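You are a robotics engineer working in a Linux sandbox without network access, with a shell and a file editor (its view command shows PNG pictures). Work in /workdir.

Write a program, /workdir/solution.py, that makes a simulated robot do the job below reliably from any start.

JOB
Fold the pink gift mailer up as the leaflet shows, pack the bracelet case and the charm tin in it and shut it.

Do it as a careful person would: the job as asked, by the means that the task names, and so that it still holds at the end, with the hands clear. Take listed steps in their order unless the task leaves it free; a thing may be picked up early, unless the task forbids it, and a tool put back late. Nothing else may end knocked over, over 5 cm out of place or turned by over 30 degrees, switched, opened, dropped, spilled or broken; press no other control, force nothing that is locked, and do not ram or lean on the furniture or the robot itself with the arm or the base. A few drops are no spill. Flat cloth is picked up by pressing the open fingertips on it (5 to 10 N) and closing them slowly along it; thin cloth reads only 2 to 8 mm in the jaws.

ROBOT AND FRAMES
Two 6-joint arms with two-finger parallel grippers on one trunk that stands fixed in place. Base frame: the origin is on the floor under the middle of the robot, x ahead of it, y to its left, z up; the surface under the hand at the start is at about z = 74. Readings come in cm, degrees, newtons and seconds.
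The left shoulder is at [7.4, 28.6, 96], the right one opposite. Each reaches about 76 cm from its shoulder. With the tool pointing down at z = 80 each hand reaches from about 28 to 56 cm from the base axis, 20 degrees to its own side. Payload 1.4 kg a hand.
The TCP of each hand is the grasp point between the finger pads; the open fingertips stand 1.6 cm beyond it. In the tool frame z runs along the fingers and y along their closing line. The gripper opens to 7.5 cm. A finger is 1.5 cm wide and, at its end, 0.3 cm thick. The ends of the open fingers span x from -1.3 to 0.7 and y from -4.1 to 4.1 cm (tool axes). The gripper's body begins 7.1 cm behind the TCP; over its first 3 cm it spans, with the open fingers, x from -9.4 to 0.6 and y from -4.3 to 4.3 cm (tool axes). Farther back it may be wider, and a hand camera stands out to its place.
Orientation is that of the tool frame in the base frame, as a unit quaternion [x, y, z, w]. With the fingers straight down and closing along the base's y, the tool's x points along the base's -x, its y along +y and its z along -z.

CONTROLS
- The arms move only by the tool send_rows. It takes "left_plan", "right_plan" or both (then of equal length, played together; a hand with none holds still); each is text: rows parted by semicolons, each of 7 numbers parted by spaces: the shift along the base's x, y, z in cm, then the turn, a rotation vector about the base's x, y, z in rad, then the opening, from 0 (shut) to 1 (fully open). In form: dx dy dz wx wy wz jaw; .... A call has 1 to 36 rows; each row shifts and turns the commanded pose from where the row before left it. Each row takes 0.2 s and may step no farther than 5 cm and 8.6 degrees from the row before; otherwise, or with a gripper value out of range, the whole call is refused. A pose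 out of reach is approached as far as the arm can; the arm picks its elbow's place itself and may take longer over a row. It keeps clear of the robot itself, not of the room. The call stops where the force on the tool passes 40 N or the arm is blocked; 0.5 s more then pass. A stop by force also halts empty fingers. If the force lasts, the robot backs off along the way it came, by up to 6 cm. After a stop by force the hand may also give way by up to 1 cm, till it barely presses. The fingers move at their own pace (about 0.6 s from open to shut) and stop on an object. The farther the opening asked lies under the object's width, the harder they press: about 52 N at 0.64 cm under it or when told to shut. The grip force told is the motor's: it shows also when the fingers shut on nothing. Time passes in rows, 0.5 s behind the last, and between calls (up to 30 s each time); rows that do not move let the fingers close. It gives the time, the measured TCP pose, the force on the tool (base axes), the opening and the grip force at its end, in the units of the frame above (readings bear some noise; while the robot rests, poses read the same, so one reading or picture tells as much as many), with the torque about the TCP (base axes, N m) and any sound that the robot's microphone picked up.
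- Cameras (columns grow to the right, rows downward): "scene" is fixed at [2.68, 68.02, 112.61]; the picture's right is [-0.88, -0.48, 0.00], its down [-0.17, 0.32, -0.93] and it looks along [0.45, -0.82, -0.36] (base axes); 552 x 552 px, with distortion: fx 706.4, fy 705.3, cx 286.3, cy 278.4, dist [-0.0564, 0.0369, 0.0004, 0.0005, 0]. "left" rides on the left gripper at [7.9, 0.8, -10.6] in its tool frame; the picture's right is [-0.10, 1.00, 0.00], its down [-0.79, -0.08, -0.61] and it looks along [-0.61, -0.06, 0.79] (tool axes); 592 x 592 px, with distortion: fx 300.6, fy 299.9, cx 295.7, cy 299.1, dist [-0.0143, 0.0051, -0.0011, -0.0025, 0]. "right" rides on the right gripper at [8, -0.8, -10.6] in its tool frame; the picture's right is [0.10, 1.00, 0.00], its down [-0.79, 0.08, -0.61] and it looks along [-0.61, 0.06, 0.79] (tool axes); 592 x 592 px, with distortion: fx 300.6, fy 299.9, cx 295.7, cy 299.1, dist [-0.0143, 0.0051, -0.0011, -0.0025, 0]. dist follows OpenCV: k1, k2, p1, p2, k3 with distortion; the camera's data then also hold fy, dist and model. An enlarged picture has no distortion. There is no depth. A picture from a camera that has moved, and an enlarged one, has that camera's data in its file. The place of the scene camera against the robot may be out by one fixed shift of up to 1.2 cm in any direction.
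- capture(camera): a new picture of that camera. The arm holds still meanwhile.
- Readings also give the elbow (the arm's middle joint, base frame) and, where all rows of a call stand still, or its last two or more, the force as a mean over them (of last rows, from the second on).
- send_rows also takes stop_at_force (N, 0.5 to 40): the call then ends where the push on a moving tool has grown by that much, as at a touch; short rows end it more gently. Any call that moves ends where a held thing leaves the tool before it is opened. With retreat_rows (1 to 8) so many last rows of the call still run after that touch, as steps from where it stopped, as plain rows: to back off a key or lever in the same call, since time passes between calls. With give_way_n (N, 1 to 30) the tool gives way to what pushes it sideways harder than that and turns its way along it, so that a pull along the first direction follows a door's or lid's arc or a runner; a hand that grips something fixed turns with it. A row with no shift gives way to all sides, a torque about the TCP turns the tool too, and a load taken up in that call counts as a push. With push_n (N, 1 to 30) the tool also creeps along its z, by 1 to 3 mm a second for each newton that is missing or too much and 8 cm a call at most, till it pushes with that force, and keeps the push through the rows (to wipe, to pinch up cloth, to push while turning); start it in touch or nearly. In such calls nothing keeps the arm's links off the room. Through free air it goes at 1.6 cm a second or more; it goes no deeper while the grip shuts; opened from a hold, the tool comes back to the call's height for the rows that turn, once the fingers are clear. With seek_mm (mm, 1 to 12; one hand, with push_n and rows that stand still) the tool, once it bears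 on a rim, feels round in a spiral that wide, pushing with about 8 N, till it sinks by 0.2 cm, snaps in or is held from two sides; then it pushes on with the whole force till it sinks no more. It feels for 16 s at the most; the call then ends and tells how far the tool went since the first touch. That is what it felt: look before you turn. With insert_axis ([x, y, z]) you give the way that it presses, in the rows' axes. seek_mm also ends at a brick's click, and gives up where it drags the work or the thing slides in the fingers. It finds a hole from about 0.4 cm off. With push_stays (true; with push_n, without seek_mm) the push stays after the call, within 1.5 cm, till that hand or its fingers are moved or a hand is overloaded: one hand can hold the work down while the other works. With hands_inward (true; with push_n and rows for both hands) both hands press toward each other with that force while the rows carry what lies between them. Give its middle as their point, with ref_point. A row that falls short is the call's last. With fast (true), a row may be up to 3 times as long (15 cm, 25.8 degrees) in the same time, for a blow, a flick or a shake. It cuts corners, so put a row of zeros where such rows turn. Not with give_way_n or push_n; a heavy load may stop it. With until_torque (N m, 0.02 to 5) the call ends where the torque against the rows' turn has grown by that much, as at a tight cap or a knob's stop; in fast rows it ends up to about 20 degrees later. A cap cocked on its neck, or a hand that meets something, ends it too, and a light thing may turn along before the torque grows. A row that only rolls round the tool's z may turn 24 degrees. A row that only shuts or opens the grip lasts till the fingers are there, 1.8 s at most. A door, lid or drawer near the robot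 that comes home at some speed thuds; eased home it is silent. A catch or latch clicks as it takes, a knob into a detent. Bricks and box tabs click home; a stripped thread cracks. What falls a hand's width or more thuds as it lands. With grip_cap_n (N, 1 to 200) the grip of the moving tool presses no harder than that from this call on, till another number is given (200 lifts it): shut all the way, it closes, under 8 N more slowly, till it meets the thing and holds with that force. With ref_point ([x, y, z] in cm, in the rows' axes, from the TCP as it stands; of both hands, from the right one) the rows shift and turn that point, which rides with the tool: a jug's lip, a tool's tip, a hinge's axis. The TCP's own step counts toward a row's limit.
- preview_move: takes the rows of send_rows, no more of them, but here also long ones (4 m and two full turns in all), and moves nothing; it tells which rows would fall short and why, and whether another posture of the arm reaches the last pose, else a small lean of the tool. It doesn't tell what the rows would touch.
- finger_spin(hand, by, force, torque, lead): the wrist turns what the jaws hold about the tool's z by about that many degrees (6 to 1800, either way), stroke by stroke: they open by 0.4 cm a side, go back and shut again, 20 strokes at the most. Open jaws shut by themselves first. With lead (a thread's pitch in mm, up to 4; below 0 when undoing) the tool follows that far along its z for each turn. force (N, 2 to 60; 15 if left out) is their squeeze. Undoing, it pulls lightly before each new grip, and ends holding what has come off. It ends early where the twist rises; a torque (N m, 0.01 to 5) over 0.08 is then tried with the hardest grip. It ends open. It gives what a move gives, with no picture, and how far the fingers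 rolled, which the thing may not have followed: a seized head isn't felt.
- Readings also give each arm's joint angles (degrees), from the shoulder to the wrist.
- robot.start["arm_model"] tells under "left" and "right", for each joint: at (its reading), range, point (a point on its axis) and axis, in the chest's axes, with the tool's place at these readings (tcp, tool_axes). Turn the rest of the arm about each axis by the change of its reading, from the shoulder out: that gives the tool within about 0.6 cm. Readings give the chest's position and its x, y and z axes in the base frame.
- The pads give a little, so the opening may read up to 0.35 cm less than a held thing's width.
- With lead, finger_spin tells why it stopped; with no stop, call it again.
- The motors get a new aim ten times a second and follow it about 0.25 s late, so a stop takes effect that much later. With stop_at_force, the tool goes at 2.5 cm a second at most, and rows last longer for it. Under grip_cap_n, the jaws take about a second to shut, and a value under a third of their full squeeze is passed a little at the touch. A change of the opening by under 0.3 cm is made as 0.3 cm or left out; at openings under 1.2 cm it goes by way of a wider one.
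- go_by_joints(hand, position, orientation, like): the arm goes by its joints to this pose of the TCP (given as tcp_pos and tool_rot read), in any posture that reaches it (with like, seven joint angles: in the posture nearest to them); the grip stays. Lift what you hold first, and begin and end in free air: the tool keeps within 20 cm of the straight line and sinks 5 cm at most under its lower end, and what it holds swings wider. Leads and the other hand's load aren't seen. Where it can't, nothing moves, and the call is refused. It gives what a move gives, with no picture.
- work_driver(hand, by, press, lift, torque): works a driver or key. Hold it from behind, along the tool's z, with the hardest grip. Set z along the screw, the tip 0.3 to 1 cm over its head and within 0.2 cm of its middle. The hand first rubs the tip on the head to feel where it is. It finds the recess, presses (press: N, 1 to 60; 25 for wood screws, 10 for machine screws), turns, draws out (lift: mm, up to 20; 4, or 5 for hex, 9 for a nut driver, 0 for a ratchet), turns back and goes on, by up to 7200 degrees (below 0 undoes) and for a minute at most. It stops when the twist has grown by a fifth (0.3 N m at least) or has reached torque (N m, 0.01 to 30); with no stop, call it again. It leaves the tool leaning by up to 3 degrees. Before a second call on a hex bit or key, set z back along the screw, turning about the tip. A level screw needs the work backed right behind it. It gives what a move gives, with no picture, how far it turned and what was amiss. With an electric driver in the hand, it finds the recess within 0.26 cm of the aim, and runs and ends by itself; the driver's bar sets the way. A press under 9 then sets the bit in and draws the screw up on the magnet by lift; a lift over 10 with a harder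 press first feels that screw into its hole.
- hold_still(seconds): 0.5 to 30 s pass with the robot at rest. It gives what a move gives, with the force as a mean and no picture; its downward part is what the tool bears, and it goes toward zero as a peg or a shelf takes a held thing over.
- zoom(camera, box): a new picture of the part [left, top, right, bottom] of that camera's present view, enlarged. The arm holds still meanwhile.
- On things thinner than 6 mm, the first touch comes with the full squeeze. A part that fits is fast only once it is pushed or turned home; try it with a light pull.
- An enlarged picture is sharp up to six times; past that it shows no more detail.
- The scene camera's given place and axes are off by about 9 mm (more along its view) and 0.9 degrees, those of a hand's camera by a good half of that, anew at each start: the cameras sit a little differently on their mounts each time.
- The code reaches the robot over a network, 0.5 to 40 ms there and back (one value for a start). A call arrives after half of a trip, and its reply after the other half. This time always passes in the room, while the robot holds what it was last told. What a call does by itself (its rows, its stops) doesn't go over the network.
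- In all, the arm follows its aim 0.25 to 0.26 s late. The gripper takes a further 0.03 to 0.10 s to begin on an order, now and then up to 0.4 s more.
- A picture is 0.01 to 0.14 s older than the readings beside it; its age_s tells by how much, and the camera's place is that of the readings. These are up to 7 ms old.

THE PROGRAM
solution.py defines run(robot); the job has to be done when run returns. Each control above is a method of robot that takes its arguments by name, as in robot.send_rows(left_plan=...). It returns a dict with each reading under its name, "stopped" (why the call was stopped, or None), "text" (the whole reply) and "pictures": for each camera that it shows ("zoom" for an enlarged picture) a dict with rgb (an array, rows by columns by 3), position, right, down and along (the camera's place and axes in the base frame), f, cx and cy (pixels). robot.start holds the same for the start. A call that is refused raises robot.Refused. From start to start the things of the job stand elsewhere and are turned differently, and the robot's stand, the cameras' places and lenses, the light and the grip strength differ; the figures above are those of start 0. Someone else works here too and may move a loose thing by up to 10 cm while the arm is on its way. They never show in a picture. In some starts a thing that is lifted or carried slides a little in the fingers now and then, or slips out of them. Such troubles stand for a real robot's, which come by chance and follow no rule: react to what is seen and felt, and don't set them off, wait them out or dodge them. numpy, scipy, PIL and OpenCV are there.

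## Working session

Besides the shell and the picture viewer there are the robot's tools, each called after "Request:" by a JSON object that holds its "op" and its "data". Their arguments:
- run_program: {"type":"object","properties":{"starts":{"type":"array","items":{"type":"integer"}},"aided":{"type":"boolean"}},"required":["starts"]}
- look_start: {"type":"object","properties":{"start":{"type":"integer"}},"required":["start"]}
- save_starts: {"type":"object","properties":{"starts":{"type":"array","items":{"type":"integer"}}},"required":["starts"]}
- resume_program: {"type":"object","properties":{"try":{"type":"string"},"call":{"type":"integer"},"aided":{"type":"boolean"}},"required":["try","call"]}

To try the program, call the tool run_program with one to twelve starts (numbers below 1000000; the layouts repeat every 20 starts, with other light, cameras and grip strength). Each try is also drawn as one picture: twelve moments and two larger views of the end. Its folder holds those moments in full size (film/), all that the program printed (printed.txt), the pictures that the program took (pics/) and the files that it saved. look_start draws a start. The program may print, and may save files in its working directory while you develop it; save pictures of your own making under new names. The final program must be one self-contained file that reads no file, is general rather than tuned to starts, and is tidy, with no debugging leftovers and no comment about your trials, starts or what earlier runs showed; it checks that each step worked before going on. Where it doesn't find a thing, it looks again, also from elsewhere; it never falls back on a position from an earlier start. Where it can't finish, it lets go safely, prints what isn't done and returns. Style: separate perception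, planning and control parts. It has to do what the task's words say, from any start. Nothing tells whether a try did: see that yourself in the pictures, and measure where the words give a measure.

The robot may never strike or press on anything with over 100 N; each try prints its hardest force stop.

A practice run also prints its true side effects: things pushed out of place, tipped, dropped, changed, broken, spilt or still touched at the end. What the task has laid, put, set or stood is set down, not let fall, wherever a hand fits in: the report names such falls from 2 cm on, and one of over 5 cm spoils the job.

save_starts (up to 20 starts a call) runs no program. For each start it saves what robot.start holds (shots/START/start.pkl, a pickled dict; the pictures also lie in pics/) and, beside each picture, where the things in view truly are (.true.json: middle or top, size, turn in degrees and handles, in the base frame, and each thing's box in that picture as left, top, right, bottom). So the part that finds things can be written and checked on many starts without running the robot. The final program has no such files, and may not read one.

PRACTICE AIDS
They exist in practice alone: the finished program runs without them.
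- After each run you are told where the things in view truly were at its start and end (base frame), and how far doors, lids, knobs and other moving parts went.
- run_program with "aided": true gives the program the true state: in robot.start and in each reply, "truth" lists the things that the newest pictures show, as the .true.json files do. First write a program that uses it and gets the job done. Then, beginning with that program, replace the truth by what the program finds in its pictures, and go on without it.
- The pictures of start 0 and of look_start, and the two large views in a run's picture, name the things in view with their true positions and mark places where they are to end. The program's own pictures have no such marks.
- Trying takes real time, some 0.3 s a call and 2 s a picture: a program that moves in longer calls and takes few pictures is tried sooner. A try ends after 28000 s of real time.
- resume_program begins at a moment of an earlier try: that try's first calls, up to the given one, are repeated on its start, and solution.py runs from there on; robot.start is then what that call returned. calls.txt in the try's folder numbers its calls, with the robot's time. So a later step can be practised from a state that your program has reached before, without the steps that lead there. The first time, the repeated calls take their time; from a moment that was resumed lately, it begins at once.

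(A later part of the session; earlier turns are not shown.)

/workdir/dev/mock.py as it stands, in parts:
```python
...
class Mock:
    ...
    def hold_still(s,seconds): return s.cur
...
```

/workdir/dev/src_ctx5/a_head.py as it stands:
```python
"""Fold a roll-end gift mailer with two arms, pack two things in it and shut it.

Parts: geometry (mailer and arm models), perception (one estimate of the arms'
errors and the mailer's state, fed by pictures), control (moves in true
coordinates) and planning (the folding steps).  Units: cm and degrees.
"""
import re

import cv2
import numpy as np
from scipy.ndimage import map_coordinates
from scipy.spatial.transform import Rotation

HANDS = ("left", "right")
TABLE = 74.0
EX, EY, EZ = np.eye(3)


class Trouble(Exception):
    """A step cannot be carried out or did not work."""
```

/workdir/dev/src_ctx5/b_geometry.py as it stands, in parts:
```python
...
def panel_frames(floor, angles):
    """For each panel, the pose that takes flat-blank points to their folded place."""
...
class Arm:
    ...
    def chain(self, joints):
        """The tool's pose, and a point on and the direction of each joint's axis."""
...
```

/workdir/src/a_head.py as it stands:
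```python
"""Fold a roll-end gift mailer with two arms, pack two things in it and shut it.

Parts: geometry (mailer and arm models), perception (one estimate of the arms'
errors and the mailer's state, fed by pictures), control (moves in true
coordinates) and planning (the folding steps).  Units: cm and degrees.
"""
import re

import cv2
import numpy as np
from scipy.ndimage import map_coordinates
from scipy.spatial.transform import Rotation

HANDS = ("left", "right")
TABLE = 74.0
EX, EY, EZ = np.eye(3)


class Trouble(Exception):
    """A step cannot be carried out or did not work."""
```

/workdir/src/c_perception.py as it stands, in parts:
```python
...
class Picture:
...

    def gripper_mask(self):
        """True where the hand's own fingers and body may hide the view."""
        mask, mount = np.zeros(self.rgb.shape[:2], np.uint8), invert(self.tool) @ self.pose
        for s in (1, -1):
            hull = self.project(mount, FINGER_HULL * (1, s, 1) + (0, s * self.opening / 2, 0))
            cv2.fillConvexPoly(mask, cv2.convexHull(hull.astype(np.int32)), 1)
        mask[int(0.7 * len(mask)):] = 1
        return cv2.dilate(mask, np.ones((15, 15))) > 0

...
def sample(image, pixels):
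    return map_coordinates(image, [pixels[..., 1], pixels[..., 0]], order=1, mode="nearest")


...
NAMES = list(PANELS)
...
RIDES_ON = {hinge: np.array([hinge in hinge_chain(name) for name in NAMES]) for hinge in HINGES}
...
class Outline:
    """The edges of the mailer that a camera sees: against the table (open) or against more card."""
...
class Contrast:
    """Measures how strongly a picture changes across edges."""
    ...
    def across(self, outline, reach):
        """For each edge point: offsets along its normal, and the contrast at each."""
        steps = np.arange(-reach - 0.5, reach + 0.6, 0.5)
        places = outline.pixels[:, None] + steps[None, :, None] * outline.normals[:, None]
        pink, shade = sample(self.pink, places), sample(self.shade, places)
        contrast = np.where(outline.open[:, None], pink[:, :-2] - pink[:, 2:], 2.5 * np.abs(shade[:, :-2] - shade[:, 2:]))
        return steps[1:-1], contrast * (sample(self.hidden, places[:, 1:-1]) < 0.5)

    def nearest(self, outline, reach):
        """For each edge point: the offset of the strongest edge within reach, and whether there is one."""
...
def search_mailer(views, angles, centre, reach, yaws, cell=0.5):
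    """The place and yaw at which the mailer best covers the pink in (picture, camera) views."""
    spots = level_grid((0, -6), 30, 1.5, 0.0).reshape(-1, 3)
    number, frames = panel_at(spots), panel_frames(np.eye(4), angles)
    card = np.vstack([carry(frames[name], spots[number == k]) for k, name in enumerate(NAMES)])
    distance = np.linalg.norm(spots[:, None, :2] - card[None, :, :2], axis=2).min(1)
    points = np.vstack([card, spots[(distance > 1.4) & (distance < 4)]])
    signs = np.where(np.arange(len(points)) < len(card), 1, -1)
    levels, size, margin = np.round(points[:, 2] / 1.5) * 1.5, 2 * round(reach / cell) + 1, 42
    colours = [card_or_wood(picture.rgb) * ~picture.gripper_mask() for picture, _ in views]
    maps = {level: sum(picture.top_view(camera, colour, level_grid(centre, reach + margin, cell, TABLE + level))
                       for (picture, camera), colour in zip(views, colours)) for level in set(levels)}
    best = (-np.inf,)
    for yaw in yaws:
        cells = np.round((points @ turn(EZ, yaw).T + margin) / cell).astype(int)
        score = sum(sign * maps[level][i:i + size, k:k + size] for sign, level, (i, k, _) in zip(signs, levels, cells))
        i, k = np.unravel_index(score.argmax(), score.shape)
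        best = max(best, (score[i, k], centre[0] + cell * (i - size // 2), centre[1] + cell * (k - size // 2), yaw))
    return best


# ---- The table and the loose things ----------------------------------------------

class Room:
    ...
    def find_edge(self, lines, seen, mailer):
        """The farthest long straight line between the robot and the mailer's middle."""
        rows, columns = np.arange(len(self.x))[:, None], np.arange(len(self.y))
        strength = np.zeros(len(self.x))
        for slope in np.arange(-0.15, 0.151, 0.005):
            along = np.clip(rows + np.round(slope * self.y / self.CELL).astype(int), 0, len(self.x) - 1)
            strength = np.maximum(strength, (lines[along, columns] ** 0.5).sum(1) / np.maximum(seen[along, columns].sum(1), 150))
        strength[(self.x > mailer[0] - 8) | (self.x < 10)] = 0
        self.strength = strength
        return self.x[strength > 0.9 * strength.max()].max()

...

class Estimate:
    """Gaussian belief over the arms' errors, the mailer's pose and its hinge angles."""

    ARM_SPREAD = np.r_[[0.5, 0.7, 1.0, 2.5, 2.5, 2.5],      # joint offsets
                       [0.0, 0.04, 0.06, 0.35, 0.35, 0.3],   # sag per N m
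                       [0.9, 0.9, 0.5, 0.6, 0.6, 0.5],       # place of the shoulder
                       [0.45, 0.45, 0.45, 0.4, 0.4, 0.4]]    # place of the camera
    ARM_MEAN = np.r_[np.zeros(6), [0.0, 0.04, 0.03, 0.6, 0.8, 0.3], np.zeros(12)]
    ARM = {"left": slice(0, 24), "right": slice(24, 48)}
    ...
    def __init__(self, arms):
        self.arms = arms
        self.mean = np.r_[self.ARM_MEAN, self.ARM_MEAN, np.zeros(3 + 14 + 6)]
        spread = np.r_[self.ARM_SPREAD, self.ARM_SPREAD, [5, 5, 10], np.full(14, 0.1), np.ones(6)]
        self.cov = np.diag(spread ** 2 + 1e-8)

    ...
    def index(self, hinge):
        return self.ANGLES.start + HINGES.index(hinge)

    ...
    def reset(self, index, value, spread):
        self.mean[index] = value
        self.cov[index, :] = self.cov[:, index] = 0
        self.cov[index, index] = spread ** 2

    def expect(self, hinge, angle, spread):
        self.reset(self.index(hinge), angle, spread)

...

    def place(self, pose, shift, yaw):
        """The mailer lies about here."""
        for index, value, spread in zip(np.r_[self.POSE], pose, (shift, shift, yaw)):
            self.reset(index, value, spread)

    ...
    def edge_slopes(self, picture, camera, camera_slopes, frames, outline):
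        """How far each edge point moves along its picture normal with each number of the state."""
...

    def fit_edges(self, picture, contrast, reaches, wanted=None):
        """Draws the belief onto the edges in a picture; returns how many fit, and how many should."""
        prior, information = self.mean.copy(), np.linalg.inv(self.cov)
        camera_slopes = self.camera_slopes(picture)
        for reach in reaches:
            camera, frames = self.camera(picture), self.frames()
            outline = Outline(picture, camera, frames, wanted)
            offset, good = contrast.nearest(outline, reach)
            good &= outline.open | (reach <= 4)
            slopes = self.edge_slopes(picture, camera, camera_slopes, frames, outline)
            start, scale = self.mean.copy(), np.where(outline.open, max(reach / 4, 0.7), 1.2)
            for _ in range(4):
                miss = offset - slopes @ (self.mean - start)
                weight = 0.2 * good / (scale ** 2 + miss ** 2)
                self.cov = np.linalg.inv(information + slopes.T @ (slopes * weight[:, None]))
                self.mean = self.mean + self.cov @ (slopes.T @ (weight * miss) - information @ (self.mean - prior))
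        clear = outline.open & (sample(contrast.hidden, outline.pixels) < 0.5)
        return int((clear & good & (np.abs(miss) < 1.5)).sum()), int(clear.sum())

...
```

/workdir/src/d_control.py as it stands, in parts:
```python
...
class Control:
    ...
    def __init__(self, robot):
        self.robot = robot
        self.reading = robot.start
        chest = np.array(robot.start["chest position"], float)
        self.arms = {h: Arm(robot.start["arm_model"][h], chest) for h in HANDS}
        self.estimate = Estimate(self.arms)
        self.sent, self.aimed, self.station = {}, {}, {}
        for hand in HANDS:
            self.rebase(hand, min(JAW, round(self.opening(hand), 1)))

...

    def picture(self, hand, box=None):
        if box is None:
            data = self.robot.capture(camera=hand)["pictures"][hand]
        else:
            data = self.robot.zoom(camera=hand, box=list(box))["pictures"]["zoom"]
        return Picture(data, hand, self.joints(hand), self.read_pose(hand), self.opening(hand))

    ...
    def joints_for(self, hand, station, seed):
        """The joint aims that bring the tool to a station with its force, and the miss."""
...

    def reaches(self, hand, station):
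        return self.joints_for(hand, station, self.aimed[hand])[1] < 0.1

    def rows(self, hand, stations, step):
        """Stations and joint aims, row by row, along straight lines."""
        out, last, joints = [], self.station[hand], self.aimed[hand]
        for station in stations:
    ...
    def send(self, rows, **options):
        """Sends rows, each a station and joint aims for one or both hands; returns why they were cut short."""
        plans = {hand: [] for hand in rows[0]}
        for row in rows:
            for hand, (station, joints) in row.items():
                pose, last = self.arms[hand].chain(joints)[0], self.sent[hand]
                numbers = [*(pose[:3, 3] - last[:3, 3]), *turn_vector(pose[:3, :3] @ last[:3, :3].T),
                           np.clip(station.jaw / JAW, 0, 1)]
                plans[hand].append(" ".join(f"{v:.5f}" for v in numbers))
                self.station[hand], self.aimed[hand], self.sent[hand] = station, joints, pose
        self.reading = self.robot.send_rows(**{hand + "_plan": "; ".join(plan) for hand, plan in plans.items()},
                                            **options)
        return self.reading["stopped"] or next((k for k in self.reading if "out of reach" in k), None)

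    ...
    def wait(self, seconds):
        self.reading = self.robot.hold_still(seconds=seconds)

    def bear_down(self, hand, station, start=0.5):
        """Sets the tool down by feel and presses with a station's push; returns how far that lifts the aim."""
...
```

```bash
cd /workdir; python3 - <<'E'
s=open('src/c_perception.py').read()
i=s.index('    def fit_edges(')
s=s[:i]+'''    def fit_edges(self, picture, reaches, wanted=None):
        """Draws the belief onto the edges in a picture; returns how many fit, and how many should."""
        for i, spread in zip(np.r_[self.JITTER], [0.04] * 3 + [0.15] * 3):
            self.reset(i, 0.0, spread)
        prior, information = self.mean.copy(), np.linalg.inv(self.cov)
        camera_slopes = self.camera_slopes(picture)
        for reach in reaches:
            camera, frames = self.camera(picture), self.frames()
            outline = Outline(picture, camera, frames, wanted)
            offset, good = picture.contrast.nearest(outline, reach)
            good &= outline.open | (reach <= 4)
            slopes = self.edge_slopes(picture, camera, camera_slopes, frames, outline)
            start, scale = self.mean.copy(), np.where(outline.open, max(reach / 4, 0.7), 1.2)
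            for _ in range(4):
                miss = offset - slopes @ (self.mean - start)
                weight = 0.2 * good / (scale ** 2 + miss ** 2)
                self.cov = np.linalg.inv(information + slopes.T @ (slopes * weight[:, None]))
                self.mean = self.mean + self.cov @ (slopes.T @ (weight * miss) - information @ (self.mean - prior))
        clear = outline.open & (sample(picture.contrast.hidden, outline.pixels) < 0.5)
        return vec((clear & good & (np.abs(miss) < 1.5)).sum(), clear.sum())

    def views(self, pictures):
        state = self.mean.copy()
        state[self.JITTER] = 0
        return [(picture, self.camera(picture, state)) for picture in pictures]

    def fit_pose(self, pictures, wanted=None):
        """Finds the mailer by the wanted panels' edges, near where it was or else farther off."""
        mean, cov = self.mean.copy(), self.cov.copy()
        for afresh in (False, True):
            if afresh:
                x, y, yaw = mean[self.POSE]
                self.place(search_mailer(self.views(pictures), self.angles, (x, y), 24, yaw + np.arange(-45, 46, 3)), 3, 4)
            fitting, visible = sum(self.fit_edges(picture, WIDE_TO_FINE, wanted) for picture in pictures)
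            if fitting > max(0.7 * visible, 30):
                return True
            self.mean, self.cov = mean.copy(), cov.copy()
        return False

    def sweep(self, views, hinge, low, high, wanted):
        """The angle of a hinge at which the wanted panels' edges show best."""
        def score(angle):
            frames, total = panel_frames(self.floor, {**self.angles, hinge: angle}), 0.0
            for picture, camera in views:
                outline = Outline(picture, camera, frames, wanted)
                clear = sample(picture.contrast.hidden, outline.pixels) < 0.5
                total += (clear * (np.minimum(picture.contrast.across(outline, 1)[1].max(1), 40) - 12)).sum()
            return total

        return max(np.arange(low, high + 1, 2.0), key=score)

    def track(self, pictures, changed):
        """Finds the mailer and its changed hinges, each within a range; says whether the pictures bear that out."""
        def riding(hinges):
            return np.any([np.zeros(len(NAMES), bool)] + [RIDES_ON[hinge] for hinge in hinges], 0)

        unknown = [hinge for hinge in HINGES if hinge in changed]
        if not self.fit_pose(pictures, ~riding(unknown)):
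            return False
        views = self.views(pictures)
        for k, hinge in enumerate(unknown):
            wanted = riding([hinge]) & ~riding(unknown[k + 1:])
            self.expect(hinge, self.sweep(views, hinge, *changed[hinge], wanted), 3)
        for picture in pictures if unknown else ():
            self.fit_edges(picture, (4, 3, 3), riding(unknown))
        return True
'''
s=s.replace("    return best\n\n\n# ---- The table","    return best[1:]\n\n\n# ---- The table")
s=s.replace('''    def gripper_mask(self):''','''    @cached_property
    def contrast(self):
        return Contrast(self)

    def gripper_mask(self):''')
s=s.replace('''class Estimate:''','''WIDE_TO_FINE = (40, 40, 30, 20, 12, 8, 5, 4, 3, 3)      # how far edges are sought, pixels


class Estimate:''')
s=s.replace('''    def place(self, pose''','''    def slacken(self, hinge, spread):
        self.cov[self.index(hinge), self.index(hinge)] += spread ** 2

    def place(self, pose''')
s=s.replace('''        self.strength = strength
        return self.x[strength > 0.9 *''','''        return self.x[strength > 0.85 *''')
s=s.replace("self.mean = np.r_[self.ARM_MEAN, self.ARM_MEAN, np.zeros(3 + 14 + 6)]","self.mean = np.r_[self.ARM_MEAN, self.ARM_MEAN, [40, 0, 0], np.zeros(14 + 6)]")
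s=s.replace('''        mean, cov = self.mean.copy(), self.cov.copy()
        for afresh in (False, True):''','''        mean, cov = self.mean.copy(), self.cov.copy()
        for afresh in (False, True) if cov[self.POSE, self.POSE].max() < 90 else (True,):''')
open('src/c_perception.py','w').write(s)
h=open('src/a_head.py').read().replace("import re\n","import re\nfrom functools import cached_property\n"); open('src/a_head.py','w').write(h)

d=open('src/d_control.py').read()
d=d.replace("self.sent, self.aimed, self.station = {}, {}, {}\n","self.sent, self.aimed, self.station = {}, {}, {}\n        self.clicks = 0\n")
d=d.replace('''        return self.reading["stopped"] or''','''        self.count_clicks()
        return self.reading["stopped"] or''')
d=d.replace('''    def picture(self, hand''','''    def count_clicks(self):
        self.clicks += " ".join(re.findall(r"heard:.*", self.reading["text"])).count("click")

    def picture(self, hand''')
d=d.replace('''hold_still(seconds=seconds)
''','''hold_still(seconds=seconds)
        self.count_clicks()
''')
d=d.replace('''    def reaches(self, hand, station):
        return self.joints_for(hand, station, self.aimed[hand])[1] < 0.1
''','''    def reaches(self, hand, station):
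        """Whether the arm gets to a station with its hand and wrist clear of the trunk."""
        joints, miss = self.joints_for(hand, station, self.arms[hand].rest)
        pose, points, _ = self.arms[hand].chain(joints)
        return miss < 0.1 and pose[0, 3] > 19 and points[3:, 0].min() > 21.5
''')
open('src/d_control.py','w').write(d)
E
python3 - <<'E'
import pickle
st=pickle.load(open('/workdir/shots/3/start.pkl','rb')); print(st['arm_model']['left']['at'],st['left_joint angles'],st['arm_model']['left']['range'])
E
grep -n "heard" -B1 -A1 runs/038_start14/calls.txt | head -5; sed -n '/^def run/,$p' runs/026_start14/solution.py | cut -c1-200; sed -n '/^def run/,$p' runs/044_start14/solution.py | cut -c1-200; grep -E "far|near|flap|end" runs/044_start14/log.txt | cut -c1-120
```

```text
[31.44, 16.53, 0.0, 91.94, 71.09, 89.8, 30.8] [31.4, 16.5, 0.0, 91.9, 71.1, 89.8, 30.8] [[-148.0, 173.0], [-88.0, 118.0], [0.0, 0.0], [2.0, 175.0], [-88.0, 88.0], [2.0, 178.0], [-118.0, 118.0]]
def run(robot):
    j,c,r=job_from(robot,'/workdir/runs/023_start14/ck_sides.pkl')
    def look(t): c.picture('scene'); sync(c); show(c,t)
    look('start')
    for end,sw,ho in ((1,'left','right'),(-1,'right','left')):
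        for s in (1,-1):
            j.come_over(sw,j.at((s*11,end*13,9),-end*90,35,end*90,0))
            j.grip_side(ho,s,-end*4); look('grip'); show(c,'grip',ho)
            j.fold_ear(sw,s,end); j.rise(sw); j.let_go(ho); look('ear')
    checkpoint(j,c,'ears')
def run(robot):
    j,c,r=job_from(robot,'/workdir/runs/041_start14/ck_lifted.pkl')
    mock=type(robot).__name__=='Mock'
    def look(t,**a):
        c.picture('scene'); sync(c); show(c,t)
        if mock:
            for k,v in a.items(): j.estimate.mean[j.estimate.index(k.replace('_',' '))]=v
    look('start')
    far,near,flap=Crease(WING_X,-23.5,0,4.9),Crease(-WING_X,-23.5,180,4.9),Crease(0,FLAP_Y,-90,4.78)
    j.come_over('right',j.at((15,-23.5,3),90,32,-90))
    j.hold_down('left',0,-14.5,-90,36,90,18); look('held')
    j.fold_over('right',far,90,32,-90,15,153); look('far')
    j.rise('right',7.5); c.move('right',j.at((0,-26,7.5),90,32,-90),j.at((-14,-23.5,7.5),90,32,-90))
    j.fold_over('right',near,90,32,-90,15,153); look('near')
    j.rise('right',7.5); c.move('right',j.at((0,-30,7.5),70,32,-90))
    j.fold_over('right',flap,0,25,-90,15,110); look('flap',flap=63)
    j.rise('right'); j.rise('left'); look('end',flap=63)
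    checkpoint(j,c,'wings')
    j.pinch_front(); look('pinch',flap=63); show(c,'pinch','left')
    j.lift_lid(); look('lid',lid=14,flap=63)
    checkpoint(j,c,'lid')
    j.raise_back(); c.wait(5); look('up',back=90,flap=63)
    def f(y,z): return j.at((0,y,z),0,48,-90,0)
    c.move('right',f(-11,5),f(-17,5),f(-26,6),f(-33,7),step=2)
    j.let_go('left'); j.park('left'); look('free',back=50,lid=10,flap=63)
    checkpoint(j,c,'back')
    # pack
    for name,h,hd_put,put in (('bracelet case','right',90,(3.2,-0.2)),('charm tin','left',0,(-3.6,-0.2))):
        t=r.T[name]; x,y,_=t['centre']; hd=(t['yaw']+60)%180-60 if h=='right' else -20
        def S(p,hd,jaw): return Station(tool_pose(vec(p[0],p[1],TABLE+p[2]),hd),jaw)
        c.move(h,j.raised(h,c.station[h],TABLE+10)); c.swing(**{h:S((x,y,10),hd,7.5)})
        c.move(h,S((x,y,3),hd,7.5),grip_cap_n=200); c.move(h,S((x,y,0.5),hd,7.5),step=1); c.settle(h,S((x,y,0.5),hd,7.5)); show(c,'at',h)
        c.grip(h,0); show(c,'grip',h)
        c.move(h,S((x,y,2.5),hd,0),step=1); show(c,'lift',h)
        def B(x,y,z,jaw=0): return j.at((x,y,z),hd_put,jaw=jaw)
        if h=='right': c.move(h,B(-14.3,-36,2.5),B(-14.3,-3,2.5),B(-14.3,-1,8.5),B(-10,0,8.5))
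        else: c.move(h,B(put[0],16,2.5),B(put[0],14,8.5))
        c.move(h,B(*put,8.5)); c.settle(h,B(*put,8.5)); look('over',back=50,lid=10,flap=63)
        c.move(h,B(*put,2),step=2); c.move(h,B(*put,0.8),step=0.6); c.settle(h,B(*put,0.8)); show(c,'down',h)
        c.grip(h,c.opening(h)+1.2,rows=4); c.move(h,B(*put,9,None)); look('put',back=50,lid=10,flap=63); log(r.T[name])
        if h=='right': c.move(h,B(-14.3,0,9,None),B(-14.3,-36,9,None))
    checkpoint(j,c,'packed')
#325 far  | fW=93
#336 near  | nW=96
#347 flap  | Fl=65
#350 end  | 
#358 flap gripped[-6.  3.  5.]  r[ -0.2 -28.8   2.4] lag[-0.2 -0.1  0. ] F[-2.  0.  3.] w0.23 g34 | Fl=63
  TEXT 393 right hand out of reach, approached as far as the arm can: row 11 (row 11: the arm would meet the robot's bod
```

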